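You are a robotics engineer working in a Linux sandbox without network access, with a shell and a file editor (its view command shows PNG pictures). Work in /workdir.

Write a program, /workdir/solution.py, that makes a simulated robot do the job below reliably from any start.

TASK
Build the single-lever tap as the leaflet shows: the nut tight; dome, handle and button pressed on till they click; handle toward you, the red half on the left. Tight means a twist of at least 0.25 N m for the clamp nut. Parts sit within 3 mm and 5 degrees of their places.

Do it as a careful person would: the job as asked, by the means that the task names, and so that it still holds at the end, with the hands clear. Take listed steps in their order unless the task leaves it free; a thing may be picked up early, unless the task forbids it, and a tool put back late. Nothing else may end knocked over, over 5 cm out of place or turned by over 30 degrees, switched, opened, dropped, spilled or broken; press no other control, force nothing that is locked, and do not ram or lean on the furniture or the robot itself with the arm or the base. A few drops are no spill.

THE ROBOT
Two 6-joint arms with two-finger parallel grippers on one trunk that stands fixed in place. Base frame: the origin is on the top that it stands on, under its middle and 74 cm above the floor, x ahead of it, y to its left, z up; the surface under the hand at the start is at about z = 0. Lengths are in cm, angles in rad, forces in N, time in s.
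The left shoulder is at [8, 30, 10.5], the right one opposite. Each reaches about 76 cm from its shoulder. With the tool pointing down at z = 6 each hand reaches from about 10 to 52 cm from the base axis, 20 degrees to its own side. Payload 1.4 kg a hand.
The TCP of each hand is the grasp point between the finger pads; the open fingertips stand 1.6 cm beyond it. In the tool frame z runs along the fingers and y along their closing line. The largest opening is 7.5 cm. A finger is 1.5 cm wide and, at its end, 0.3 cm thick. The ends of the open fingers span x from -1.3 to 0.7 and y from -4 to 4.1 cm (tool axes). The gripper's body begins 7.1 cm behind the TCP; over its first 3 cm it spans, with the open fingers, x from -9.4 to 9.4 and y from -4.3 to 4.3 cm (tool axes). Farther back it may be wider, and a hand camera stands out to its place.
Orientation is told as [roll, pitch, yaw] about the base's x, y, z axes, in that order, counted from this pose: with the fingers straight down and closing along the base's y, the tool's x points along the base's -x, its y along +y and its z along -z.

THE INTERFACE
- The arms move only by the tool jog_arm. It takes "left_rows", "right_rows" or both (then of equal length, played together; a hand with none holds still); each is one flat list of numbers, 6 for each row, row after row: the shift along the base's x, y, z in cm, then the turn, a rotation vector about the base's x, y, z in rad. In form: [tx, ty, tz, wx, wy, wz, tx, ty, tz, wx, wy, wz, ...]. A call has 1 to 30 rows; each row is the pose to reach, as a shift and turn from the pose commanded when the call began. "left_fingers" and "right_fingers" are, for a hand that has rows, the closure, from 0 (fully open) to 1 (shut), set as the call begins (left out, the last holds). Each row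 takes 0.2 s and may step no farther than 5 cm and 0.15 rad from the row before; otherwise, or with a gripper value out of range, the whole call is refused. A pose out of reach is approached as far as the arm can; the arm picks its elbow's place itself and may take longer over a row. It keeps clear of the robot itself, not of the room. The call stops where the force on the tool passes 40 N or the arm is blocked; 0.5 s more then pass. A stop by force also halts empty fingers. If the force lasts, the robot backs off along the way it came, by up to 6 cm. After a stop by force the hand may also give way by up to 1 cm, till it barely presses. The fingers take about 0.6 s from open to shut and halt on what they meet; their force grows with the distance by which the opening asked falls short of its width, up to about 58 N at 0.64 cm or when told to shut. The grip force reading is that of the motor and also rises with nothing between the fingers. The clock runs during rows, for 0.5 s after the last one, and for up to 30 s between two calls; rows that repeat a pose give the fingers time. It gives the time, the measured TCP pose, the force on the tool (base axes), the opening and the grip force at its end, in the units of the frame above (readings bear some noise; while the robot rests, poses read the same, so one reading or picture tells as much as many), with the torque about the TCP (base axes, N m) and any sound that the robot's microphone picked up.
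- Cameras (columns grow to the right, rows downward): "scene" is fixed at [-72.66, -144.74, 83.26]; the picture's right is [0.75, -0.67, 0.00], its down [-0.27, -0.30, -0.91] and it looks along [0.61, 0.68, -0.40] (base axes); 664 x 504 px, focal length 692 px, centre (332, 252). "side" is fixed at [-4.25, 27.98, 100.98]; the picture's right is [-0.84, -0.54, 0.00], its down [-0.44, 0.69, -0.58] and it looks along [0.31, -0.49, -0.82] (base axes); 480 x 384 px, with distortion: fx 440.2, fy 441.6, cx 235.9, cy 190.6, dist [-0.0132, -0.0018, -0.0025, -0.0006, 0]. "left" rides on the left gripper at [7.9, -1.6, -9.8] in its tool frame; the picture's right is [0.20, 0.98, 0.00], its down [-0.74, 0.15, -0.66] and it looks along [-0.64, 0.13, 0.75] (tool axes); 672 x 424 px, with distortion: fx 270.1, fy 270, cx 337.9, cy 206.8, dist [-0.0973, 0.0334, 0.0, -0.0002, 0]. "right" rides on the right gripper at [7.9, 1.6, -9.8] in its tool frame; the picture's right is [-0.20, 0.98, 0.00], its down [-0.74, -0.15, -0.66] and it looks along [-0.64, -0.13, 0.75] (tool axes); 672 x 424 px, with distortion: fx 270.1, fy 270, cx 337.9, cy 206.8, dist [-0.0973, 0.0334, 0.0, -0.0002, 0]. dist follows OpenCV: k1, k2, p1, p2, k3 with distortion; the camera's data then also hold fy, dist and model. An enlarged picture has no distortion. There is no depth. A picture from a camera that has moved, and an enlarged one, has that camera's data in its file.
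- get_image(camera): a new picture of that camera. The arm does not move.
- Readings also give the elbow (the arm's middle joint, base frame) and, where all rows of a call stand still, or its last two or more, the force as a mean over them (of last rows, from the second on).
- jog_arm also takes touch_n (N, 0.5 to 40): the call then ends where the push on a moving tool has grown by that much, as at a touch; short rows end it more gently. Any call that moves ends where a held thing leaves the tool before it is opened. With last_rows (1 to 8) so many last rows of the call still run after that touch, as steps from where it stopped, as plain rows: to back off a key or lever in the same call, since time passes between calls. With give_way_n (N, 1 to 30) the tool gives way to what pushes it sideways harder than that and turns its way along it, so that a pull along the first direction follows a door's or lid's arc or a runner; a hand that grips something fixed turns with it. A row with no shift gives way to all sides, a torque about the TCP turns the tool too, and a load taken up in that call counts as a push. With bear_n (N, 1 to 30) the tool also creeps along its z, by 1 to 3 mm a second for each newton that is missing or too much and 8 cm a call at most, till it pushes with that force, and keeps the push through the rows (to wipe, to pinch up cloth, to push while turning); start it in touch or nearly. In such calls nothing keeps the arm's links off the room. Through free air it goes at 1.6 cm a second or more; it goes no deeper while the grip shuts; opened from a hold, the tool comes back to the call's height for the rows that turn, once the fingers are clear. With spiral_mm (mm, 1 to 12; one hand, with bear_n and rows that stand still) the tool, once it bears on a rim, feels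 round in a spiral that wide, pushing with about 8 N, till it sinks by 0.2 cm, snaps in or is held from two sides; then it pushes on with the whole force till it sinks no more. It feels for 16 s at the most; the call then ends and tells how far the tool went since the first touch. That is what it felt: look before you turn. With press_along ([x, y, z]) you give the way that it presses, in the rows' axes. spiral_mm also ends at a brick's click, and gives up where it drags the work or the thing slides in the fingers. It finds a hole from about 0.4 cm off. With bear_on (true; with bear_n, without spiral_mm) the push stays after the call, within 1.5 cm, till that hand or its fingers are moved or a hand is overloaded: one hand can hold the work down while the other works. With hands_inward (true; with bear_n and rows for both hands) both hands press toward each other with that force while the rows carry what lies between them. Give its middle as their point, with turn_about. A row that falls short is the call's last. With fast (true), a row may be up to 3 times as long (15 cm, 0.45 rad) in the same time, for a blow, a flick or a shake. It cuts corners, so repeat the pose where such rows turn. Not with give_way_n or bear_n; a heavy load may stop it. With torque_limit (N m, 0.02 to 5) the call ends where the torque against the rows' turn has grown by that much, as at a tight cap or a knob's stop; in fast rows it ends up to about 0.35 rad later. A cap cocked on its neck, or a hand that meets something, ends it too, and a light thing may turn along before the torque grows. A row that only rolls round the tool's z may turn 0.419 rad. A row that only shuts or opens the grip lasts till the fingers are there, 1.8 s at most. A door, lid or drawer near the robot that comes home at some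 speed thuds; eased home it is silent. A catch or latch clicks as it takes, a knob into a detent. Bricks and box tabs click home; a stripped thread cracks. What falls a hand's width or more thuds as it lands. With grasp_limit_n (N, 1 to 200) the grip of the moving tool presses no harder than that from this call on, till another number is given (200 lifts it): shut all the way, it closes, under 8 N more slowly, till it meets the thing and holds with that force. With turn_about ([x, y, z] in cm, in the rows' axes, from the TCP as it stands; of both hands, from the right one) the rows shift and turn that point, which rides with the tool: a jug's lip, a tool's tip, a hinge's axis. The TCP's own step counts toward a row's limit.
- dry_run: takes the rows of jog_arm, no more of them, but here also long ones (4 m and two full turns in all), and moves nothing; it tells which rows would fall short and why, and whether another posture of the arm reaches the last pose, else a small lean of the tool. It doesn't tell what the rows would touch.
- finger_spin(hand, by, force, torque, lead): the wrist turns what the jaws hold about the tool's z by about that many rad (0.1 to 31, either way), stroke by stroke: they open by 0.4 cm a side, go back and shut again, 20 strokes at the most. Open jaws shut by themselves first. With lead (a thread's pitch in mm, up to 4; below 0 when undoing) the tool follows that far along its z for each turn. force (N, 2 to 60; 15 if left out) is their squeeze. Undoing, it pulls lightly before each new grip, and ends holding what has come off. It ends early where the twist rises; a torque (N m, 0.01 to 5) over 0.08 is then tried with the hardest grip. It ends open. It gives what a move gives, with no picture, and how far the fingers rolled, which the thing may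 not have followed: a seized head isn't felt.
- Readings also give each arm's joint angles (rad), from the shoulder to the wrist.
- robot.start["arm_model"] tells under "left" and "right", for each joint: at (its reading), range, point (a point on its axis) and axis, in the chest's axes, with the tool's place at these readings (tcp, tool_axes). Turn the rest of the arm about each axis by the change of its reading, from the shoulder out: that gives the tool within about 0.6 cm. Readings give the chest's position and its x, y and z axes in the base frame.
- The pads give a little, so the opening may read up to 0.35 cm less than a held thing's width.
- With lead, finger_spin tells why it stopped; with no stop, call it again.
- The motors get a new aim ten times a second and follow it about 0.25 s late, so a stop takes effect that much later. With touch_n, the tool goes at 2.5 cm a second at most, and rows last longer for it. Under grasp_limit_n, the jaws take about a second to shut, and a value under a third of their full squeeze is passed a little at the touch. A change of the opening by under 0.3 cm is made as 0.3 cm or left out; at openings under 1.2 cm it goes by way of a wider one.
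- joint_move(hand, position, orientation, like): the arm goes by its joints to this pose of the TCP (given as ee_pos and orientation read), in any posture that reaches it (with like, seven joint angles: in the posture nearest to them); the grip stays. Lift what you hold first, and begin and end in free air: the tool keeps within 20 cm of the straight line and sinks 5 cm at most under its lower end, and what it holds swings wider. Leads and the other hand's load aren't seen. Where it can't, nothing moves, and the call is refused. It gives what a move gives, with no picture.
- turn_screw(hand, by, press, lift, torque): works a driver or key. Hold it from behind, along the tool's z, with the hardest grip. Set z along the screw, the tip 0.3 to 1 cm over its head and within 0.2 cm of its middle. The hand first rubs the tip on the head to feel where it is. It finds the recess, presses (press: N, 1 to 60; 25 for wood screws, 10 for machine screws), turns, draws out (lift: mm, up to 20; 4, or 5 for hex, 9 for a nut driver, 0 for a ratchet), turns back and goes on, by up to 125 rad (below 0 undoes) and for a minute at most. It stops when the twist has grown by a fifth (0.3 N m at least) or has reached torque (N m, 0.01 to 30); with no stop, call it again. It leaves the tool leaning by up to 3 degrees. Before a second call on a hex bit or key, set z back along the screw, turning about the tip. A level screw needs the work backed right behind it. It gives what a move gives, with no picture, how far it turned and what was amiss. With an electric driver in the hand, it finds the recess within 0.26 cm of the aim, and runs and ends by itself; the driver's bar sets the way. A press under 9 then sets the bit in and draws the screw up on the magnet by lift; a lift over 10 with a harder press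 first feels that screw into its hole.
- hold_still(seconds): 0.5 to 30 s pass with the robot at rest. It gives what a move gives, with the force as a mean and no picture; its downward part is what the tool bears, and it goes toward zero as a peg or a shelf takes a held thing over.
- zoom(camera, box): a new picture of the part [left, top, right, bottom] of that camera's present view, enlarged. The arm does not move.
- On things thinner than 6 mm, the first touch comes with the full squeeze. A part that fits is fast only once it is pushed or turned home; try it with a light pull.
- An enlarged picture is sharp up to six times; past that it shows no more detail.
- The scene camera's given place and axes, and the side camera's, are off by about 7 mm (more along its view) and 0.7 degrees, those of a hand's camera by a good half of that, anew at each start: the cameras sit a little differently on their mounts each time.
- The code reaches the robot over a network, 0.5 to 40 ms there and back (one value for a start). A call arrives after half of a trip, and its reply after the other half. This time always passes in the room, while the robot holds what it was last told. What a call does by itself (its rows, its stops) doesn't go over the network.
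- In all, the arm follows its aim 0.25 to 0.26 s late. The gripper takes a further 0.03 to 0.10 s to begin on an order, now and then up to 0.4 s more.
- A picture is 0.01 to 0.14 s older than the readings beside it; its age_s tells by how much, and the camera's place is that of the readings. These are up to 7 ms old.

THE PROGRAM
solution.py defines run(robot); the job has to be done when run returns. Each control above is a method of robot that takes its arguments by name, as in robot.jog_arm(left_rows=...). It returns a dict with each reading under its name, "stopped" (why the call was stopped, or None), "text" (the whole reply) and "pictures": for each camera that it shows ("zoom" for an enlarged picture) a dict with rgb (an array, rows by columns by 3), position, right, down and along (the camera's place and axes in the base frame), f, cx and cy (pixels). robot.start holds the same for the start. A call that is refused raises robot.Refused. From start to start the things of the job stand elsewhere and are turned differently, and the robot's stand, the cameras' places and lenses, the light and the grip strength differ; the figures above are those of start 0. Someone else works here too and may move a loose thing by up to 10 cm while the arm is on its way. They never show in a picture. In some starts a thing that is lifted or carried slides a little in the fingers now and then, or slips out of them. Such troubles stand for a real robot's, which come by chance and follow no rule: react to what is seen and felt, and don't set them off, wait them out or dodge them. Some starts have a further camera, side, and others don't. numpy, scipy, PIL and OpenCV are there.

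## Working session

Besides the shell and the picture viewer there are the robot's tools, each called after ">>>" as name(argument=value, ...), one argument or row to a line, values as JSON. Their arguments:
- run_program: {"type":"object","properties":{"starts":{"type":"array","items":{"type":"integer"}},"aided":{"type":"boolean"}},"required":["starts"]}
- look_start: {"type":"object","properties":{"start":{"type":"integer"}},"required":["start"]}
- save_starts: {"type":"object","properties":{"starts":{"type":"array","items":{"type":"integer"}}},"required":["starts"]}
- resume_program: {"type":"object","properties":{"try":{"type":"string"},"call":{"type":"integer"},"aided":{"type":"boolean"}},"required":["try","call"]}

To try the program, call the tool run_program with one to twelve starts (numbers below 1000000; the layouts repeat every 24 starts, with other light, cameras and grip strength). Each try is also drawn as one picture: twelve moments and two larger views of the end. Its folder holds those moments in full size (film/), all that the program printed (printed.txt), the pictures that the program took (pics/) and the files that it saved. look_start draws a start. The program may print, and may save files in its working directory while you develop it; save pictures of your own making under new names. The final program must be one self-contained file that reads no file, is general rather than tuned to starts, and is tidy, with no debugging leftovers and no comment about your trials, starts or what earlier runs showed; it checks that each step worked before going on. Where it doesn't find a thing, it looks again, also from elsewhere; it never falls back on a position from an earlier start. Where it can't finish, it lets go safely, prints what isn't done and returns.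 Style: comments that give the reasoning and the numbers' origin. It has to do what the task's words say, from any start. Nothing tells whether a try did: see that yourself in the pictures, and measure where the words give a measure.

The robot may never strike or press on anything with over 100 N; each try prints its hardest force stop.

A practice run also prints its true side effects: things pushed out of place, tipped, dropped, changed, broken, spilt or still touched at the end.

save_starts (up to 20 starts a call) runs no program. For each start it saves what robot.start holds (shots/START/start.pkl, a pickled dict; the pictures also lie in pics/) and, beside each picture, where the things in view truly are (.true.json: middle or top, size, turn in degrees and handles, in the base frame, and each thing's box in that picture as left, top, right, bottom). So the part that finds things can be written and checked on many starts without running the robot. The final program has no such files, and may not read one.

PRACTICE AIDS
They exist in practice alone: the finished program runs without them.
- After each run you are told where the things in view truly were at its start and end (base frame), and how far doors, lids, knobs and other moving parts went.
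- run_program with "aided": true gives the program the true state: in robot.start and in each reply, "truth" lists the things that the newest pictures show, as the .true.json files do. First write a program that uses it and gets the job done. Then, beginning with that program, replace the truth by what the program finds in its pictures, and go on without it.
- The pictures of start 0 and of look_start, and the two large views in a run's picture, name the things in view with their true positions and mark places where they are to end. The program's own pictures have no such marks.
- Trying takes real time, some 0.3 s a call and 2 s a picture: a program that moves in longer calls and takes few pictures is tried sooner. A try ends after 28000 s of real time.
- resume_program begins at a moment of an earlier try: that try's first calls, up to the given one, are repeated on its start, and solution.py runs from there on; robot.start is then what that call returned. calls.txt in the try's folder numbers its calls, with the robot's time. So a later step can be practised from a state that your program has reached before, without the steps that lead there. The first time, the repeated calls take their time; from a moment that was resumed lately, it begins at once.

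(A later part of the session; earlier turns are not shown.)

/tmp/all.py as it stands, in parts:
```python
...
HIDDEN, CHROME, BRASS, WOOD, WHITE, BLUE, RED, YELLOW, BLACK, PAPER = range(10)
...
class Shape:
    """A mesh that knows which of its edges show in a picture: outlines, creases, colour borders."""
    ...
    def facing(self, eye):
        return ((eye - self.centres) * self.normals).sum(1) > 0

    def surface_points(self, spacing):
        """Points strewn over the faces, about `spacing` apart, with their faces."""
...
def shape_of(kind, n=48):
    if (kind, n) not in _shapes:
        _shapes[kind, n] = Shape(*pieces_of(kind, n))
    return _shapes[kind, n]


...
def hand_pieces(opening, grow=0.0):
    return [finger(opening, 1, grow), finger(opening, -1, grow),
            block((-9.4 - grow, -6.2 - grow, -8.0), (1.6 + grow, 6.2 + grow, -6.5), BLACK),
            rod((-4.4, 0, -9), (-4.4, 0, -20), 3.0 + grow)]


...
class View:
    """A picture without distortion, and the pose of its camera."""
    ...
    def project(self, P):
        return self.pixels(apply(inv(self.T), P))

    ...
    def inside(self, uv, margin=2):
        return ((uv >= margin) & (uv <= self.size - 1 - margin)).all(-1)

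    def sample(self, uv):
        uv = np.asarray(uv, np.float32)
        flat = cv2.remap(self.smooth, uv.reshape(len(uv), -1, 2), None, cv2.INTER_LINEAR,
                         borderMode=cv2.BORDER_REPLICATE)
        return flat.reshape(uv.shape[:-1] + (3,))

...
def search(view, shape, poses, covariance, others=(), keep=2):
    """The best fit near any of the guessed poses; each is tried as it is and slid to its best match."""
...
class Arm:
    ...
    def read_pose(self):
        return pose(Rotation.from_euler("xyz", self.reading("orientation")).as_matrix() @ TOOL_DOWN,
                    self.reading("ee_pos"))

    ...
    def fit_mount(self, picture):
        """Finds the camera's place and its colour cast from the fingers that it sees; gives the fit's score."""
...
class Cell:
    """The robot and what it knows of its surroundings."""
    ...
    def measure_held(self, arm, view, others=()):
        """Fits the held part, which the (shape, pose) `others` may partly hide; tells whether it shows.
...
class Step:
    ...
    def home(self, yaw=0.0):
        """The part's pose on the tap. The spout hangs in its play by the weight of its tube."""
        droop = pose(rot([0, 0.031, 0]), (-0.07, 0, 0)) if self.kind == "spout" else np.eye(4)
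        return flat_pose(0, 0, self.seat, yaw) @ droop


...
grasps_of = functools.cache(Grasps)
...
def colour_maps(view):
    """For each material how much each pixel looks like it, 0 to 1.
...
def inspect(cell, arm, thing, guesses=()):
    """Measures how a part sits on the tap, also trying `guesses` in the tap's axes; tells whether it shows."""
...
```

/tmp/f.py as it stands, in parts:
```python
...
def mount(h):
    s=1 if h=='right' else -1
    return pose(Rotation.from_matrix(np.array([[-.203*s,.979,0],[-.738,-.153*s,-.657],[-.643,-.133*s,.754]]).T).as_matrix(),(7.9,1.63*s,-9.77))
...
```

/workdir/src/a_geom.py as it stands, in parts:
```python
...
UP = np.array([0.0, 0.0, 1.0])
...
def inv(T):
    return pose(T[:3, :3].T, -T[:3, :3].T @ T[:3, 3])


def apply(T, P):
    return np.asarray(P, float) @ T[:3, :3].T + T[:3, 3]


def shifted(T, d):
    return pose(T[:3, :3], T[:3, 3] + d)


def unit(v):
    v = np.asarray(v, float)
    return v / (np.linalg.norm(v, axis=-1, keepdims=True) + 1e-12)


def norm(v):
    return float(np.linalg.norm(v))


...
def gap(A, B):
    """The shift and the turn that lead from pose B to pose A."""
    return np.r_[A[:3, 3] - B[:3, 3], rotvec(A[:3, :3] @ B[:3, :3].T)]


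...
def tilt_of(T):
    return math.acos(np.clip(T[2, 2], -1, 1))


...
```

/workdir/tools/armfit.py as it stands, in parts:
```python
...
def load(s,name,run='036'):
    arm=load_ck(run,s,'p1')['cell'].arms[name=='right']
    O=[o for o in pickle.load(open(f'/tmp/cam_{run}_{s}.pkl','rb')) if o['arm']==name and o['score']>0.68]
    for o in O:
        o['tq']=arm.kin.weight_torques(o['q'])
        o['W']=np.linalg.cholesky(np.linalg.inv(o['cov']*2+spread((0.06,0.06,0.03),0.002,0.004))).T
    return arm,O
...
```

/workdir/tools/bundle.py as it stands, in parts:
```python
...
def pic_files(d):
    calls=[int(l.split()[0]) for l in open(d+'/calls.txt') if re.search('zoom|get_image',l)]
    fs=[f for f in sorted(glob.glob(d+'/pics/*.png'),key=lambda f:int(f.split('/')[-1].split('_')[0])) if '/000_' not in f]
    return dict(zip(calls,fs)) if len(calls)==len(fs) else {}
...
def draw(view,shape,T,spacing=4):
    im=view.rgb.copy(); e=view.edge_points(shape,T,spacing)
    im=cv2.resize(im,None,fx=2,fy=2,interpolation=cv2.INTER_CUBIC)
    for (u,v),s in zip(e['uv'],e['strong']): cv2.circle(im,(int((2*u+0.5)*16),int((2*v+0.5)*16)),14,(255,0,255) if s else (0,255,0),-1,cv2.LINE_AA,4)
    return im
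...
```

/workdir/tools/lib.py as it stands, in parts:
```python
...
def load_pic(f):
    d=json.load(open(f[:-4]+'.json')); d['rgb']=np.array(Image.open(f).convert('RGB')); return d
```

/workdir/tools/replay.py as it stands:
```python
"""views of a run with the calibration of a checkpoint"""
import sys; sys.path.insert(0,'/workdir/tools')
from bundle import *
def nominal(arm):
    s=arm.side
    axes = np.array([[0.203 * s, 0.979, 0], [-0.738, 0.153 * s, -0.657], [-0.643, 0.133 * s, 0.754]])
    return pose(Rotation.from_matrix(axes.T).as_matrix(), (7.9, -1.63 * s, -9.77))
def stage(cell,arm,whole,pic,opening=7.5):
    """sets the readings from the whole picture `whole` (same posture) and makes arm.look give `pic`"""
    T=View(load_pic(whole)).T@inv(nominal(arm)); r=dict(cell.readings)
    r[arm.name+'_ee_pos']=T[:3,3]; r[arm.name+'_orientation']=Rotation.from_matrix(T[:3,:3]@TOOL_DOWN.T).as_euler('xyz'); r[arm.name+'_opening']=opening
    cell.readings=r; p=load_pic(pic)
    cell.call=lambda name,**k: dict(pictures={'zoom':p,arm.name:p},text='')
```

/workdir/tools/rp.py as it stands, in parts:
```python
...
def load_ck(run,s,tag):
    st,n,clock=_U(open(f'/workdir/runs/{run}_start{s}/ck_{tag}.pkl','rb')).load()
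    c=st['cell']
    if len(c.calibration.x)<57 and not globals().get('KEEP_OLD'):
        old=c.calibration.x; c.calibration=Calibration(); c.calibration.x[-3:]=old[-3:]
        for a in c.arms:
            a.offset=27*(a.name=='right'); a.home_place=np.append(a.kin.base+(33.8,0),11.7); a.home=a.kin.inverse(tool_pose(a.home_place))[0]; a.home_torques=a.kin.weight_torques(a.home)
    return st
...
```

```bash
cd /workdir && cat tools/bundle.py; sed -n 1,175p src/i_find.py
```

```text
"""in-hand pictures of a kind, with the pose in camera axes"""
import sys,re; sys.path.insert(0,'/workdir/tools')
from rp import *
def pic_files(d):
    calls=[int(l.split()[0]) for l in open(d+'/calls.txt') if re.search('zoom|get_image',l)]
    fs=[f for f in sorted(glob.glob(d+'/pics/*.png'),key=lambda f:int(f.split('/')[-1].split('_')[0])) if '/000_' not in f]
    return dict(zip(calls,fs)) if len(calls)==len(fs) else {}
def in_hand_views(kind,runs,per=3):
    out=[]
    for d in runs:
        run,s=d.split('/')[-1].split('_start')
        try: cell=load_ck(run,s,'p1')['cell']; W=[json.loads(l) for l in open(d+'/weigh.txt')]
        except Exception: continue
        P=pic_files(d)
        L=open(d+'/out.txt').read().splitlines(); got=[]; g=None
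        for i,l in enumerate(L):
            n=int(l[1:].split()[0]) if l.startswith('[') else 0
            if 'gripped True' in l: g=n; op=float(l.split()[4])
            if 'LET_GO' in l or 'SETBACK' in l: g=None
            if g and 'fit %s score'%kind in l and not any(n==x[0] for x in got):
                w=[w for w in W if w['kind']==kind and w['n']>g]
                if w: got.append((n,g,op,w[0]))
        for g in sorted({x[1] for x in got}):
            for n,_,op,w in [x for x in got if x[1]==g][:per]:
                if n not in P: continue
                arm=cell.arms[w['arm']=='right']; v=View(load_pic(P[n]),arm.mount)
                v.blockers=[(Shape(*hand_pieces(op,0.12)),inv(arm.mount))]
                out.append(dict(name=f'{run}_{s}_{n}',grip=f'{run}_{s}_{g}',view=v,T=np.array(w['in_hand']),op=op,arm=w['arm']))
    return out
def draw(view,shape,T,spacing=4):
    im=view.rgb.copy(); e=view.edge_points(shape,T,spacing)
    im=cv2.resize(im,None,fx=2,fy=2,interpolation=cv2.INTER_CUBIC)
    for (u,v),s in zip(e['uv'],e['strong']): cv2.circle(im,(int((2*u+0.5)*16),int((2*v+0.5)*16)),14,(255,0,255) if s else (0,255,0),-1,cv2.LINE_AA,4)
    return im
def edge_ids(view,shape,T,spacing):
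    """edge_points plus the vertex pair and share of each point"""
    e=view.edge_points(shape,T,spacing)
    if len(e['P'])==0: return e
    A,B=shape.vertices[shape.edges[:,0]],shape.vertices[shape.edges[:,1]]
    d=B-A; t=np.clip(((e['P'][:,None]-A)*d).sum(2)/np.maximum((d*d).sum(1),1e-12),0,1)
    k=np.linalg.norm(A+t[...,None]*d-e['P'][:,None],axis=2).argmin(1)
    e['a'],e['b'],e['t']=shape.edges[k,0],shape.edges[k,1],t[np.arange(len(k)),k][:,None]
    return e
def adjust(V,make,p0,sigma,reaches=(8,6,5,4,3,3,2,2),cov=None,verbose=True):
    names=list(p0); p=np.array([p0[k] for k in names],float); pp=p.copy(); S=np.diag(1/np.array([sigma[k] for k in names])**2)
    for v in V: v.setdefault('T0',v['T'].copy())
    cov=cov if cov is not None else np.diag(np.array([0.3,0.05,0.3,0.02,0.06,0.04])**2); K=np.linalg.inv(cov)
    for reach in reaches:
        shape=Shape(*make(dict(zip(names,p))))
        dV=np.array([(np.concatenate([x[0] for x in make(dict(zip(names,p+1e-4*np.eye(len(p))[j])))])-shape.vertices)/1e-4 for j in range(len(p))])
        H=S.copy(); g=-S@(p-pp); back=[]; sc=[]
        for v in V:
            view=v['view']; T=v['T']; e=edge_ids(view,shape,T,4.)
            if len(e['P'])<30: continue
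            r=max(2,int(round(reach*view.f/600)))
            off,clear=nearest_edges(view,e['uv'],e['normal'],r)
            W=apply(T,e['P']); J=pixel_jacobian(view,W,e['normal'],T[:3,3])
            dP=dV[:,e['a']]*(1-e['t'])+dV[:,e['b']]*e['t']
            Jp=np.einsum('jnk,nk->nj',dP@T[:3,:3].T,J[:,:3])
            wt=np.where(e['strong'],1,.4); w=wt*clear/(1+(off/(0.3*r))**2)/4
            v['score']=(wt*np.minimum(clear/.4,1)*(abs(off)<view.tolerance)).sum()/wt.sum(); sc.append(v['score'])
            A=J.T@(J*w[:,None])+K; B=J.T@(Jp*w[:,None]); a=J.T@(w*off)-K@gap(T,v['T0'])
            Ai=np.linalg.inv(A); H+=Jp.T@(Jp*w[:,None])-B.T@Ai@B; g+=Jp.T@(w*off)-B.T@Ai@a; back.append((v,Ai,B,a))
        dp=np.linalg.solve(H,g); p+=dp
        for v,Ai,B,a in back: v['T']=nudged(v['T'],Ai@(a-B@dp))
        if verbose: print(reach,'score %.3f'%np.mean(sc),' '.join(f'{k}={x:.3f}' for k,x in zip(names,p)))
    print('sd',' '.join(f'{k}={x:.3f}' for k,x in zip(names,np.sqrt(np.diag(np.linalg.inv(H))))))
    return dict(zip(names,p))
# -------------------------------------------------------------- finding things
# What things stand on; these two are never explained away.
TABLE, BOARD = PAPER + 1, PAPER + 2


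def resting(kind, R):
    """The pose with the axes R that has its lowest point on the table."""
    return pose(R, -(shape_of(kind, 24).vertices @ R[2]).min() * UP)


def rests_of(kind):
    """How a kind may lie, apart from its turn about the upright: as it is laid out, and after a fall."""
    over, side = rot([math.pi, 0, 0]), rot([0, -math.pi / 2, 0])
    if kind == "spout":
        # It sits on its peg, stands on its hub and its nose, lies on either side, or on its back.
        lying = [pose(rot([s * math.pi / 2, 0, 0]) @ rot([0, 0, -0.1 * s]), (0, 0, 2.75)) for s in (1, -1)]
        return ([pose(p=(0, 0, 1.2)), pose(rot([0, 0.35, 0]), (0, 0, 0.94)), *lying],
                [resting(kind, over @ rot([0, 0.23, 0]))])
    if kind == "glide ring":
        return [pose(p=(0, 0, 1.6))], [np.eye(4)]
    if kind == "handle":
        # The lever's end props it up, on its side or on its pin; there it may tip onto its rim.
        fallen = [rot([s * math.pi / 2, 0, 0]) @ rot([0, 0, -0.17 * s]) for s in (1, -1)]
        fallen += [over @ rot([roll, 0, 0]) @ rot([0, 0.095, 0]) for roll in (0, 0.27, -0.27)]
    else:
        fallen = [over] * (kind in LIDS) + [side @ rot([0, 0, k * math.pi / 4]) for k in (0, 2, 6, 4, 1, 3, 5, 7)]
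    return [np.eye(4)], [resting(kind, R) for R in fallen if kind in PARTS]


# These have nearly the same outline when they are upside down.
LIDS = ("nut", "dome", "button")
RESTS = {kind: sum(rests_of(kind), []) for kind in SOLIDS}
USUAL = {kind: len(rests_of(kind)[0]) for kind in SOLIDS}
# How many of the rests look different from afar; a round part's roll shows only by the button's colours.
UNLIKE = {kind: len(RESTS[kind]) for kind in SOLIDS}
UNLIKE |= {"base ring": 2, "cartridge": 2, "nut": 3, "dome": 3, "button": 6}
# The rests in which a part may be put down on the bare table.
SET_DOWN = {kind: [np.eye(4)] for kind in PARTS} | {"spout": RESTS["spout"][1:4]}
ROUND = ("base ring", "glide ring", "nut", "dome")
# Things that look the same after half a turn.
TWOFOLD = ("tap", "ribbed board")


def rest_of(kind, T):
    return int(np.argmin([norm((T - rest)[2] * (1, 1, 1, 0.2)) for rest in RESTS[kind]]))


def levelled(kind, T):
    """The pose without the height and tilt that a fit's errors gave it."""
    rest, middle = RESTS[kind][rest_of(kind, T)], shape_of(kind, 24).middle
    level = flat_pose(0, 0, 0, yaw_of(T @ inv(rest))) @ rest
    return shifted(level, (apply(T, middle) - apply(level, middle)) * (1, 1, 0))


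def at_rest(kind, T):
    """The spout may lie on other things, so its height and tilt are kept."""
    return T if kind == "spout" else levelled(kind, T)


def ramp(x, none, full):
    return np.clip((x - none) / (full - none), 0, 1)


def colour_maps(view):
    """For each material how much each pixel looks like it, 0 to 1.

    The measures are log(red/green) and log(blue/green); the limits lie between the clusters that
    the materials form in them. The teal table serves as the reference for the light's tint and strength.
    """
    # A highlight that fills all three channels has to stay white.
    red, green, blue = np.log(np.minimum(view.smooth * view.gains, 255 * view.gains.min()) + 8).transpose(2, 0, 1)
    u, v = red - green, blue - green
    teal = (u < -0.2) & (np.abs(v - 0.04) < 0.15)
    cast, level = (np.median(v[teal]) - 0.04, np.median(green[teal])) if teal.sum() > 500 else (0, 4.7)
    u, v, light = u + cast, v - cast, green - level
    yellow = -v - 1.7 * u
    maps = {TABLE: ramp(u, -0.07, -0.15) * ramp(np.abs(v - 0.04), 0.2, 0.12),
            BLUE: ramp(v, 0.18, 0.3), RED: ramp(u + np.minimum(v, 0), 0.15, 0.3),
            BRASS: ramp(yellow, 0.06, 0.18) * ramp(v, -0.12, -0.22),
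            WOOD: ramp(v, -0.07, -0.15) * ramp(u, 0, 0.05) * ramp(yellow, 0.25, 0.12)}
    coloured = np.maximum.reduce([maps[m] for m in (BLUE, RED, BRASS, WOOD)])
    maps[CHROME] = (1 - maps[TABLE]) * (1 - 0.8 * coloured)
    maps[WHITE] = (1 - maps[TABLE]) * (1 - coloured) * ramp(light, 0.1, 0.45)
    maps[YELLOW], maps[BOARD] = np.maximum(maps[BRASS], maps[WOOD]), maps[WOOD]
    return maps


def silhouette(view, bodies, grow):
    """The pixels that (shape, pose in the camera's axes) bodies cover, and `grow` more round them."""
    mask = np.zeros(view.rgb.shape[:2], np.uint8)
    for shape, A in bodies:
        corners = apply(A, shape.vertices)[shape.quads]
        for quad in np.round(view.pixels(corners[corners[..., 2].min(1) > 0.5])).astype(np.int32):
            cv2.fillConvexPoly(mask, quad, 1)
    return cv2.dilate(mask, np.ones((2 * grow + 1,) * 2)) > 0


def spread_out(points, count):
    """`count` of the points, each taken as far as may be from those before it."""
    chosen, far = [], np.full(len(points), np.inf)
    for _ in range(count):
        chosen.append(points[far.argmax()])
        far = np.minimum(far, np.linalg.norm(points - chosen[-1], axis=1))
    return np.array(chosen)


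_templates = {}


def template(kind, rest):
    """Groups (material, points): the thing's own materials, then a band of the ground round it.

    A point of the surface lies within the outline from every side, so one template serves all
    views. Of chrome only the top counts, for its sides mirror the table. A point of the band has
    two heights: the thing may hide its foot or its top, but never both.
    """
    if (kind, rest) not in _templates:
        shape, T = shape_of(kind, 24), RESTS[kind][rest]
        P, face = shape.surface_points(math.sqrt(shape.areas.sum() / 3000))
        P, material, up = apply(T, P), shape.material[face], shape.normals[face] @ T[2, :3]
        shown = (up > np.where(np.isin(material, (CHROME, WOOD)), 0.5, -0.5)) & ~np.isin(material, (BLACK, YELLOW))
        tree = cKDTree(P[:, :2])
        # Of a board, only what is clear of the things that stand on it.
        covered = np.array([P[column, 2].max() for column in tree.query_ball_point(P[:, :2], 0.35)]) > P[:, 2] + 0.3
        shown &= ~(covered & (material == WOOD))
        # A lever, a tube or a peg is a group of its own, so that it can't be missing unnoticed.
        key = 2 * material + (face >= shape.main_faces)
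        keys = np.unique(key[shown])
        groups = [(k // 2, spread_out(P[shown & (key == k)], 40 // len(keys))[:, None]) for k in keys]
        band = 0.6 + 0.06 * shape.radius
        x, y = (np.arange(P[:, k].min() - 2 * band, P[:, k].max() + 2 * band, band / 3) for k in (0, 1))
        around = np.stack(np.meshgrid(x, y), -1).reshape(-1, 2)
        around = spread_out(around[np.abs(tree.query(around)[0] - band) < band / 4], 32)
        heights = [P[column, 2] for column in tree.query_ball_point(around, 2 * band)]
        pairs = np.array([[(*p, z.min()), (*p, z.max())] for p, z in zip(around, heights)])
        groups.append((BOARD if (kind, rest) == ("glide ring", 0) else TABLE, pairs))
        _templates[kind, rest] = groups
    return _templates[kind, rest]


def borne_out(groups, evidence_at):
    """For each group of a template how well the evidence bears it out, 0 to 1; what is hidden gives 0.5."""
    means = np.array([sum(functools.reduce(np.maximum, [evidence_at(material, p) for p in pair]) for pair in points)
                      / len(points) for material, points in groups])
    return np.maximum(0.5 + 0.5 * means, 0)


class Sight:
    """What one picture says about the table's top: evidence for each material, from -1 to 1.

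    Pixels that the robot hides, or that a known thing explains, say 0.
    """
    RANGE = 85.0

    def __init__(self, view):
        self.view, maps = view, colour_maps(view)
        free = ~silhouette(view, view.blockers, 3)
        self.evidence = {m: ((2 * p - 1) * free).astype(np.float32) for m, p in maps.items()}
        # Teal things in the room are small beside the table.
        teal = cv2.morphologyEx(((maps[TABLE] > 0.5) & free).astype(np.uint8), cv2.MORPH_OPEN, np.ones((5, 5)))
        _, labels, stats, _ = cv2.connectedComponentsWithStats(teal)
        areas = np.r_[0, stats[1:, cv2.CC_STAT_AREA]]
        v, u = np.nonzero((areas > max(0.1 * areas.max(), 500))[labels][::3, ::3])
        self.table_pixels = 3 * np.stack([u, v], 1).astype(np.int32)
        # Beyond the table's outline the walls look like chrome and the floor like wood.
        over = np.zeros(free.shape, np.uint8)
        if len(u):
            cv2.fillConvexPoly(over, cv2.convexHull(self.table_pixels), 1)
        for m in (CHROME, WHITE, WOOD, RED):
            self.evidence[m] = np.where(over, self.evidence[m], np.minimum(self.evidence[m], 0))

    def table_points(self):
        P = self.view.on_level(self.table_pixels, 0)
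        return P[np.linalg.norm(P - self.view.eye, axis=1) < self.RANGE, :2]
```

```bash
cd /workdir && cat tools/rp.py | head -40; cat > /tmp/ringtest.py <<'EOF'
import sys; sys.path.insert(0,'/workdir/tools')
from replay import *
import rp
rows=[]; crops={'neg':[], 'pos':[]}
for d in sorted(glob.glob('/workdir/runs/04[1-3]_start*')):
    run,s=d.split('/')[-1].split('_start'); P=pic_files(d)
    L=open(d+'/out.txt').read()
    for tag,k,pos in (('p2',1,0),('p3',1,1),('p4',3,0),('p5',3,1)):
        n=int(re.search(r'CHECKPOINT %s call (\d+)'%tag,L)[1])
        if n not in P: continue
        cell=load_ck(run,s,tag)['cell']; p=load_pic(P[n])
        arm=min(cell.arms,key=lambda a:norm((a.read_pose()@nominal(a))[:3,3]-p['position']))
        cell.call=lambda name,**k: dict(pictures={'zoom':p},text='')
        step=cell.steps[k]
        if not pos:
            step.thing=next(t for t in cell.things if t.kind=='glide ring' and t not in cell.stack)
        cell.stack[step.thing]=step.home()
        fits=[]; real=inspect.__globals__['search']
        def spy(view,shape,*a,**k):
            f=real(view,shape,*a,**k); fits.append((view,f)); return f
        inspect.__globals__['search']=spy
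        guesses = [shifted(step.home(0), rise * UP) for rise in np.arange(0, step.part.entry - step.seat + 0.5, 0.7)]
        ok=inspect(cell,arm,step.thing,guesses)
        inspect.__globals__['search']=real
        view,f=fits[-1]; T=cell.stack[step.thing]
        print(run,s,tag,'pos' if pos else 'neg',ok,'score %.2f n %d dz %.2f tilt %.3f'%(f.score,f.count,T[2,3]-step.seat,tilt_of(T)),flush=True)
        uv=view.project(apply(cell.tap,(0,0,step.seat+.2))); r=view.f*3.6/norm(view.eye-apply(cell.tap,(0,0,step.seat)))
        M=np.float32([[75/r,0,80-uv[0]*75/r],[0,75/r,70-uv[1]*75/r]])
        crops['pos' if pos else 'neg'].append((tag,cv2.warpAffine(view.rgb,M,(160,140))))
pickle.dump(crops,open('/tmp/crops.pkl','wb'))
EOF
python /tmp/ringtest.py > /tmp/rt.txt 2>&1; for t in p2 p3 p4 p5; do grep " $t " /tmp/rt.txt | awk '{printf "%s:%s/%s/%s ", substr($5,1,1),$7,$11,$13}'; echo; echo; done; tail -3 /tmp/rt.txt
```

```text
import sys,io; sys.path.insert(0,'/workdir/tools')
from sv import *
class _U(pickle.Unpickler):
    def persistent_load(self,p): return globals()[p[1]] if p[0]=='cls' else None
def load_ck(run,s,tag):
    st,n,clock=_U(open(f'/workdir/runs/{run}_start{s}/ck_{tag}.pkl','rb')).load()
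    c=st['cell']
    if len(c.calibration.x)<57 and not globals().get('KEEP_OLD'):
        old=c.calibration.x; c.calibration=Calibration(); c.calibration.x[-3:]=old[-3:]
        for a in c.arms:
            a.offset=27*(a.name=='right'); a.home_place=np.append(a.kin.base+(33.8,0),11.7); a.home=a.kin.inverse(tool_pose(a.home_place))[0]; a.home_torques=a.kin.weight_torques(a.home)
    return st
def whole_views(run,s,cell):
    for f in sorted(glob.glob(f'/workdir/runs/{run}_start{s}/pics/*.png')):
        name=f.split('_')[-1][:-4]
        if name not in('left','right') or f.split('/')[-1].startswith('000'): continue
        arm=cell.arms[name=='right']; v=View(load_pic(f))
        v.blockers=[(Shape(*hand_pieces(0,0.12)),inv(arm.mount))]
        yield f.split('/')[-1],arm,v
F:0.37/0.00/0.000 T:0.53/4.20/0.015 F:0.38/0.00/0.000 F:0.45/0.00/0.000 F:0.48/0.00/0.000 T:0.66/6.58/0.016 F:0.49/0.00/0.000 T:0.67/-0.29/0.048 T:0.61/-0.31/0.040 T:0.57/-0.34/0.029 T:0.52/4.22/0.002 F:0.38/0.00/0.000 F:0.42/0.00/0.000 F:0.44/0.00/0.000 F:0.48/0.00/0.000 F:0.47/0.00/0.000 F:0.41/0.00/0.000 T:0.84/6.79/0.021 T:0.62/6.60/0.047 F:0.47/0.00/0.000 T:0.54/4.26/0.015 F:0.49/0.00/0.000 T:0.65/6.59/0.047 F:0.48/0.00/0.000 F:0.48/0.00/0.000 F:0.48/0.00/0.000 T:0.57/-0.35/0.023 F:0.45/0.00/0.000 T:0.51/4.23/0.006 T:0.59/4.26/0.012 F:0.49/0.00/0.000 F:0.47/0.00/0.000 T:0.77/6.63/0.046 F:0.47/0.00/0.000 T:0.64/-0.32/0.040 T:0.73/6.61/0.033 

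T:0.80/0.01/0.001 T:0.88/-0.01/0.002 T:0.85/-0.03/0.006 T:0.90/-0.02/0.005 T:0.82/-0.02/0.001 T:0.88/-0.01/0.004 T:0.84/-0.01/0.004 T:0.90/-0.00/0.008 T:0.84/0.00/0.004 T:0.76/0.01/0.004 T:0.84/-0.01/0.002 T:0.77/0.01/0.003 T:0.83/-0.01/0.005 T:0.86/-0.03/0.009 T:0.94/-0.02/0.005 T:0.90/-0.00/0.013 T:0.79/-0.01/0.007 T:0.95/-0.03/0.010 T:0.97/-0.01/0.009 T:0.87/-0.00/0.002 T:0.89/-0.01/0.002 T:0.89/-0.02/0.010 T:0.76/-0.01/0.003 T:0.96/-0.04/0.002 T:0.81/-0.01/0.000 T:0.76/-0.02/0.003 T:0.92/-0.02/0.002 T:0.90/-0.02/0.006 T:0.85/-0.02/0.001 T:0.86/0.01/0.003 T:0.93/-0.00/0.010 T:0.98/-0.04/0.004 T:0.83/-0.00/0.001 T:0.74/0.02/0.002 T:0.88/0.03/0.001 T:0.88/0.02/0.003 

T:0.74/-0.14/0.006 T:0.80/-0.24/0.007 T:0.64/-0.53/0.004 T:0.77/-0.21/0.006 T:0.74/-0.22/0.006 T:0.76/-0.22/0.011 T:0.77/-0.39/0.006 T:0.63/-0.17/0.003 T:0.72/-0.25/0.008 T:0.77/-0.17/0.004 T:0.84/-0.15/0.004 T:0.77/-0.22/0.005 T:0.71/-0.17/0.002 T:0.72/-0.23/0.007 T:0.76/-0.24/0.008 T:0.75/-0.22/0.006 T:0.75/-0.50/0.010 T:0.70/-0.21/0.004 T:0.83/-0.14/0.006 T:0.78/-0.20/0.006 T:0.82/-0.49/0.013 T:0.78/-0.16/0.005 T:0.80/-0.17/0.007 T:0.80/-0.21/0.007 T:0.78/-0.21/0.002 T:0.86/-0.15/0.002 T:0.77/-0.45/0.010 T:0.81/-0.13/0.008 T:0.81/-0.20/0.009 T:0.84/-0.21/0.009 T:0.82/-0.12/0.006 T:0.77/-0.14/0.006 T:0.74/-0.37/0.019 T:0.76/-0.50/0.011 T:0.73/-0.15/0.001 T:0.76/-0.20/0.006 

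T:0.81/0.01/0.020 T:0.90/0.02/0.023 T:0.87/-0.00/0.025 T:0.89/0.02/0.024 T:0.95/0.02/0.025 T:0.92/-0.00/0.032 T:0.96/-0.02/0.030 T:0.88/0.05/0.030 T:0.75/0.02/0.029 T:0.84/0.05/0.020 T:0.97/0.01/0.025 T:0.79/0.01/0.034 T:0.89/0.01/0.028 T:0.81/0.00/0.033 T:0.95/0.03/0.026 T:0.88/0.00/0.025 T:0.88/0.02/0.032 T:0.89/-0.01/0.026 T:0.92/0.01/0.027 T:0.83/0.02/0.027 T:0.94/0.01/0.023 T:0.94/-0.00/0.031 T:0.92/-0.00/0.029 T:0.87/0.01/0.021 T:0.97/-0.02/0.037 T:0.69/-0.01/0.026 T:0.83/-0.00/0.030 T:0.82/0.04/0.024 T:0.93/0.02/0.025 T:0.86/0.01/0.026 T:0.91/0.03/0.031 T:0.92/0.01/0.027 T:0.88/-0.02/0.030 T:0.88/0.01/0.031 T:0.89/-0.00/0.028 T:0.76/-0.01/0.038 

043 3036 p3 pos True score 0.88 n 432 dz 0.02 tilt 0.003
043 3036 p4 neg True score 0.76 n 192 dz -0.20 tilt 0.006
043 3036 p5 pos True score 0.76 n 492 dz -0.01 tilt 0.038
```

```bash
cd /workdir && python - <<'EOF'
import pickle,cv2,numpy as np
c=pickle.load(open('/tmp/crops.pkl','rb'))
rows=[]
for key,tag in (('neg','p2'),('pos','p3'),('neg','p4'),('pos','p5')):
    L=[im for t,im in c[key] if t==tag][::2][:16]
    rows+= [np.hstack(L[:8]),np.hstack(L[8:16])]
cv2.imwrite('/tmp/m.png',np.vstack(rows)[...,::-1])
EOF
sed -n 175,215p src/i_find.py
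```

```text
    def explain(self, shape, T):
        """Takes a found thing out of the evidence for its own materials."""
        body, own = (shape, inv(self.view.T) @ T), set(shape.material)
        mask, pale = silhouette(self.view, [body], 2), {CHROME, WHITE}
        for m, evidence in self.evidence.items():
            if m in (TABLE, BOARD):
                evidence[mask] = np.maximum(evidence[mask], 0.3)
            elif m in own or PAPER in own or m in pale and own & pale:
                evidence[mask] = np.minimum(evidence[mask], 0)
        self.view.blockers.append(body)

    def explained(self):
        return [(shape, self.view.T @ A) for shape, A in self.view.blockers[2:]]

    def laid_on(self, kind, T):
        """The template of a thing at T, and a function that gives the evidence at its points."""
        rest = rest_of(kind, T)
        T = T @ inv(RESTS[kind][rest])

        def evidence_at(material, point):
            uv = self.view.project(apply(T, point))
            return self.evidence[material][round(uv[1]), round(uv[0])] if self.view.inside(uv, 0) else 0.0
        return template(kind, rest), evidence_at

    def agreement(self, kind, T):
        shares = borne_out(*self.laid_on(kind, T))
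        return math.sqrt(shares.mean() * shares.min())

    def unexplained(self, kind, T):
        """The share of a thing's surface that shows in its own colour, and that no known thing accounts for."""
        groups, evidence_at = self.laid_on(kind, T)
        return np.mean([evidence_at(material, p) > 0.1 for material, points in groups[:-1] for p, in points])

    def candidates(self, kind, rest, count):
        """The likeliest poses of a kind on the table."""
        view, shape, points = self.view, shape_of(kind, 24), self.table_points()
        if len(points) < 50:
            return []
        step = 0.3 if shape.radius < 2 else 0.5 if shape.radius < 8 else 0.7
        hull = cv2.convexHull(points.astype(np.float32))[:, 0]
```

View /tmp/m.png

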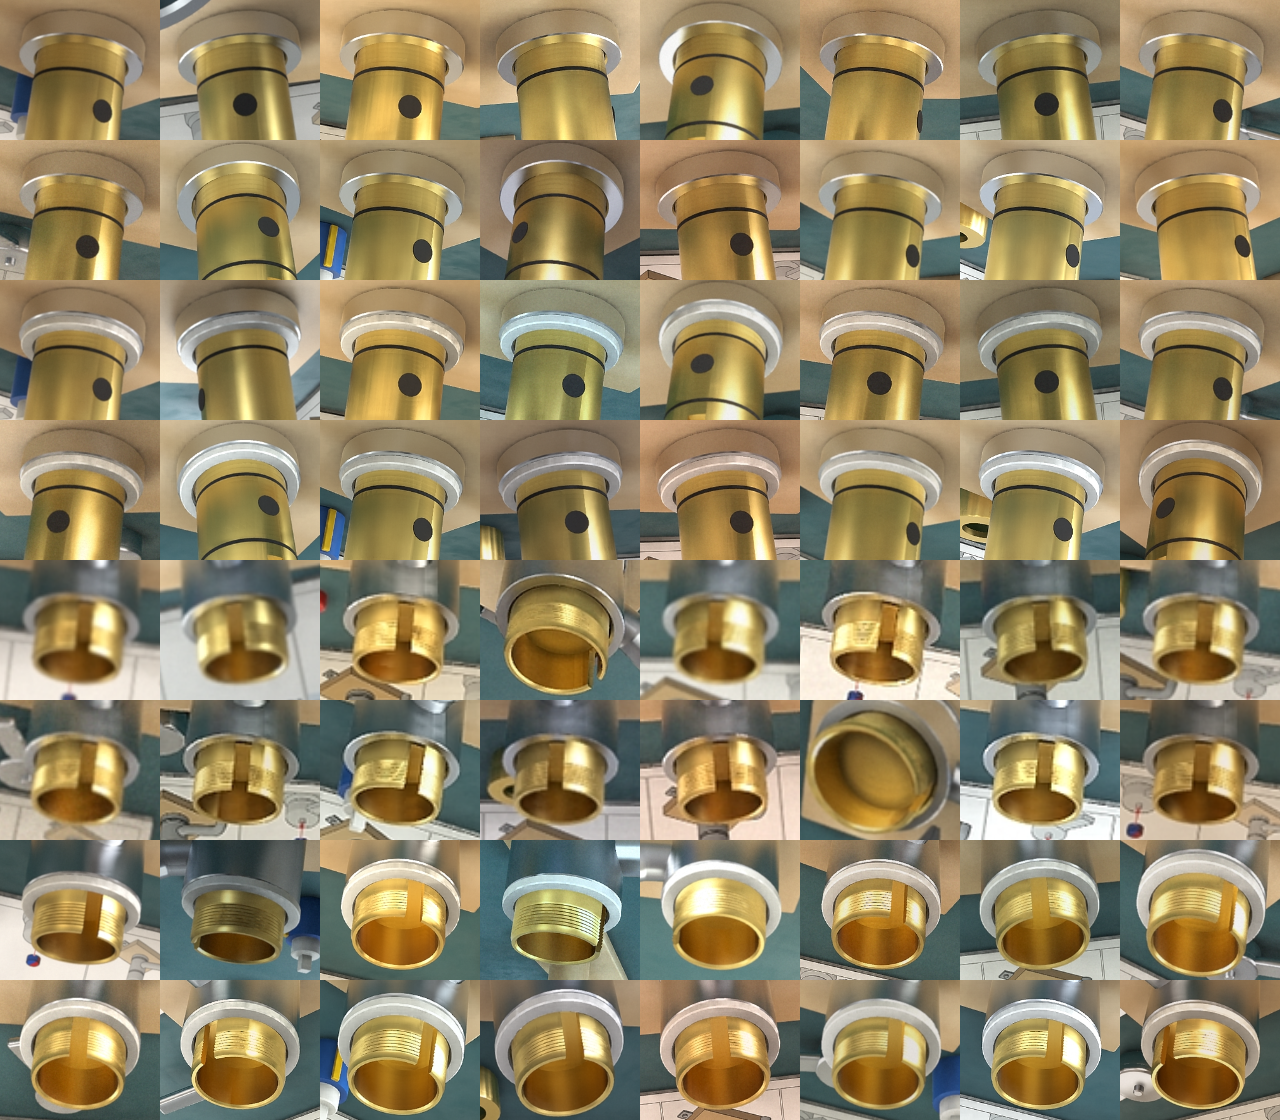

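```bash
cd /workdir && cat > /tmp/ringtest2.py <<'EOF'
import sys; sys.path.insert(0,'/workdir/tools')
from replay import *
out=[]
for d in sorted(glob.glob('/workdir/runs/04[0-3]_start*')+glob.glob('/workdir/runs/03[89]_start*')):
    run,s=d.split('/')[-1].split('_start'); P=pic_files(d)
    if not P: continue
    try: L=open(d+'/out.txt').read()
    except Exception: continue
    for tag,k,pos in (('p2',1,0),('p3',1,1),('p4',3,0),('p5',3,1)):
        m=re.search(r'CHECKPOINT %s call (\d+)'%tag,L)
        if not m or int(m[1]) not in P: continue
        n=int(m[1])
        cell=load_ck(run,s,tag)['cell']; p=load_pic(P[n])
        arm=min(cell.arms,key=lambda a:norm((a.read_pose()@nominal(a))[:3,3]-p['position']))
        cell.call=lambda name,**k: dict(pictures={'zoom':p},text='')
        step=cell.steps[k]
        if not pos:
            step.thing=next(t for t in cell.things if t.kind=='glide ring' and t not in cell.stack)
        cell.stack[step.thing]=step.home()
        fits=[]; real=inspect.__globals__['search']
        def spy(view,shape,*a,**k):
            f=real(view,shape,*a,**k); fits.append((view,view.T.copy(),f)); return f
        inspect.__globals__['search']=spy
        guesses = [shifted(step.home(0), rise * UP) for rise in np.arange(0, step.part.entry - step.seat + 0.5, 0.7)]
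        ok=inspect(cell,arm,step.thing,guesses)
        inspect.__globals__['search']=real
        view,VT,f=fits[-1]; T=cell.stack[step.thing]
        out.append(dict(name=f'{run}_{s}_{tag}',tag=tag,pos=pos,ok=ok,file=P[n],VT=VT,T=f.T,gains=view.gains,score=f.score,dz=T[2,3]-step.seat))
pickle.dump(out,open('/tmp/rings.pkl','wb')); print(len(out))
EOF
time python /tmp/ringtest2.py; cat > /tmp/ringtest3.py <<'EOF'
import sys; sys.path.insert(0,'/workdir/tools')
from replay import *
R=pickle.load(open('/tmp/rings.pkl','rb'))
shape=shape_of('glide ring')
res={}
for r in R:
    view=View(load_pic(r['file']),r['VT']); view.gains=r['gains']; T=r['T']
    eye=apply(inv(T),view.eye)
    P,face=shape.surface_points(0.15)
    keep=shape.facing(eye)[face]&(unit(P[:,:2])@unit(eye[:2])>0.8)
    uv=view.project(apply(T,P[keep])); uv=uv[view.inside(uv)]
    u,v=np.round(uv).astype(int).T
    maps=colour_maps(view)
    red,green,blue=np.log(view.sample(uv)*view.gains+8).T
    top=shape.normals[face[keep]][:,2]>0.9
    res.setdefault((r['tag'],r['ok']),[]).append((maps[WHITE][v,u].mean(),np.mean(blue-green<-0.2),np.mean(np.hypot(red-green,blue-green)<0.15),np.mean(np.hypot(red-green,blue-green)<0.2),np.median(np.hypot(red-green,blue-green)),np.median((blue-green)[top]) if len(top)==len(blue) else 0,r['name']))
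for k,v in sorted(res.items()):
    a=np.array([x[:-1] for x in v]); print(k,len(a)); print(np.percentile(a,[0,5,50,95,100],axis=0).T.round(2))
EOF
python /tmp/ringtest3.py
```

```text
Traceback (most recent call last):
  File "/tmp/ringtest2.py", line 25, in <module>
    ok=inspect(cell,arm,step.thing,guesses)
  File "/workdir/src/k_handle.py", line 55, in inspect
    view = arm.look(middle_of(cell, thing), max(shape.radius + 1.5, 6 if guesses else 4.5))
  File "/workdir/src/f_arm.py", line 240, in look
    view.gains = self.gains
                 ^^^^^^^^^^
AttributeError: 'Arm' object has no attribute 'gains'

real	0m0.393s
user	0m0.528s
sys	0m0.052s
Traceback (most recent call last):
  File "/tmp/ringtest3.py", line 3, in <module>
    R=pickle.load(open('/tmp/rings.pkl','rb'))
                  ~~~~^^^^^^^^^^^^^^^^^^^^^^^
FileNotFoundError: [Errno 2] No such file or directory: '/tmp/rings.pkl'
```

```bash
cd /workdir && sed -i "s/        cell.call=lambda name,\*\*k: dict(pictures={'zoom':p},text='')/        if not hasattr(arm,'gains'): continue\n&/" /tmp/ringtest2.py && time python /tmp/ringtest2.py && python /tmp/ringtest3.py
```

```text
144
('p2', False) 20
[[ 0.    0.    0.05  0.09  0.1 ]
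 [ 0.76  0.77  0.8   0.92  1.  ]
 [ 0.    0.02  0.09  0.16  0.19]
 [ 0.    0.05  0.16  0.22  0.22]
 [ 0.42  0.42  0.45  0.57  0.66]
 [-0.62 -0.6  -0.31 -0.24 -0.23]]
('p2', True) 16
[[ 0.    0.    0.06  0.18  0.18]
 [ 0.69  0.69  0.79  1.    1.  ]
 [ 0.    0.    0.11  0.24  0.24]
 [ 0.    0.    0.17  0.29  0.31]
 [ 0.39  0.41  0.48  0.61  0.65]
 [-0.61 -0.57 -0.23  0.    0.  ]]
('p3', True) 36
[[ 0.26  0.88  0.93  0.97  0.98]
 [ 0.01  0.01  0.05  0.1   0.13]
 [ 0.86  0.88  0.93  0.96  0.97]
 [ 0.87  0.9   0.94  0.98  0.99]
 [ 0.01  0.02  0.05  0.08  0.09]
 [-0.09 -0.08 -0.04 -0.02 -0.  ]]
('p4', True) 36
[[ 0.05  0.05  0.08  0.16  0.17]
 [ 0.21  0.34  0.78  0.85  0.9 ]
 [ 0.04  0.07  0.14  0.45  0.53]
 [ 0.09  0.12  0.21  0.6   0.65]
 [ 0.13  0.17  0.44  0.54  0.57]
 [-0.62 -0.61 -0.56 -0.27 -0.15]]
('p5', True) 36
[[ 0.08  0.68  0.91  0.95  0.97]
 [ 0.    0.03  0.08  0.12  0.12]
 [ 0.43  0.8   0.88  0.95  0.97]
 [ 0.64  0.87  0.91  0.97  1.  ]
 [ 0.01  0.03  0.05  0.09  0.16]
 [-0.07 -0.07 -0.04 -0.01  0.  ]]
real	0m56.864s
user	0m56.157s
sys	0m0.206s
```

```bash
cd /workdir && cat > /tmp/edge.py <<'EOF'
import sys; sys.path.insert(0,'/workdir/tools')
from replay import *
d='/workdir/runs/045_start4026/pics/'
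cell=load_ck('043','3018','p4')['cell']; arm=cell.arms[0]
arm.mount=nominal(arm); cell.readings=dict(cell.readings); cell.readings['left_opening']=7.49
print(arm.fit_mount(load_pic(d+'000_left.png')))
g=grasps_of('glide ring'); 
k=[i for i in range(len(g.G)) if g.style[i]>=0 and abs(tilt_of(-g.G[i])-0.95)<0.01][0]
arm.held=next(t for t in cell.things if t.kind=='glide ring'); arm.held_width=5.4; arm.held_score=1.0
arm.in_hand=arm.as_gripped=G0=inv(g.G[k]); arm.true_pose=lambda *a: np.eye(4)
ims=[]
real=search.__globals__['search']
def spy(view,shape,poses,*a,**k):
    f=real(view,shape,poses,*a,**k); print('    ',len(poses),'score %.2f n %d sup %.0f surprise %.0f'%(f.score,f.count,f.support,f.surprise),gap(f.T,G0).round(2)); return f
Cell.measure_held.__globals__['search']=spy
for n in (228,230,233,235,237,239,242,244):
    v=View(load_pic(d+'%d_zoom.png'%n),arm.mount); v.blockers=[(Shape(*hand_pieces(5.4,0.12)),inv(arm.mount))]
    ok=cell.measure_held(arm,v); eye=apply(inv(arm.in_hand),arm.mount[:3,3])
    print(n,ok,'score %.2f'%arm.held_score,gap(arm.in_hand,G0).round(2),'elev %.2f'%unit(eye)[2])
    ims.append(cv2.resize(draw(v,shape_of('glide ring'),arm.in_hand),(640,404),interpolation=cv2.INTER_AREA))
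cv2.imwrite('/tmp/m.png',np.vstack([np.hstack(ims[i:i+2]) for i in (0,4,6)])[...,::-1])
EOF
python /tmp/edge.py
```

```text
0.990739074076199
     1 score 0.69 n 335 sup 90 surprise 5 [ 0.2   0.    0.25  0.   -0.01 -0.  ]
     9 score 0.79 n 180 sup 69 surprise 1 [-0.04 -0.    0.59  0.01 -0.02 -0.  ]
228 True score 0.69 [ 0.2   0.    0.25  0.   -0.01 -0.  ] elev 0.03
     1 score 0.78 n 183 sup 67 surprise 6 [ 0.23 -0.01  0.26  0.01 -0.   -0.01]
230 True score 0.78 [ 0.23 -0.01  0.26  0.01 -0.   -0.01] elev 0.02
     1 score 0.81 n 183 sup 71 surprise 6 [ 0.23 -0.    0.25  0.01 -0.01 -0.01]
233 True score 0.81 [ 0.23 -0.    0.25  0.01 -0.01 -0.01] elev 0.03
     1 score 0.82 n 184 sup 73 surprise 6 [ 0.22 -0.    0.24  0.01 -0.01 -0.01]
235 True score 0.82 [ 0.22 -0.    0.24  0.01 -0.01 -0.01] elev 0.03
     1 score 0.81 n 183 sup 71 surprise 6 [ 0.22 -0.    0.24  0.01 -0.01 -0.01]
237 True score 0.81 [ 0.22 -0.    0.24  0.01 -0.01 -0.01] elev 0.03
     1 score 0.81 n 186 sup 73 surprise 5 [ 0.24  0.    0.21  0.   -0.02 -0.01]
239 True score 0.81 [ 0.24  0.    0.21  0.   -0.02 -0.01] elev 0.03
     1 score 0.79 n 337 sup 113 surprise 6 [ 0.26 -0.    0.21  0.01 -0.01 -0.01]
242 True score 0.79 [ 0.26 -0.    0.21  0.01 -0.01 -0.01] elev 0.03
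     1 score 0.86 n 339 sup 129 surprise 6 [ 0.26 -0.    0.21  0.01 -0.01 -0.01]
244 True score 0.86 [ 0.26 -0.    0.21  0.01 -0.01 -0.01] elev 0.03
```

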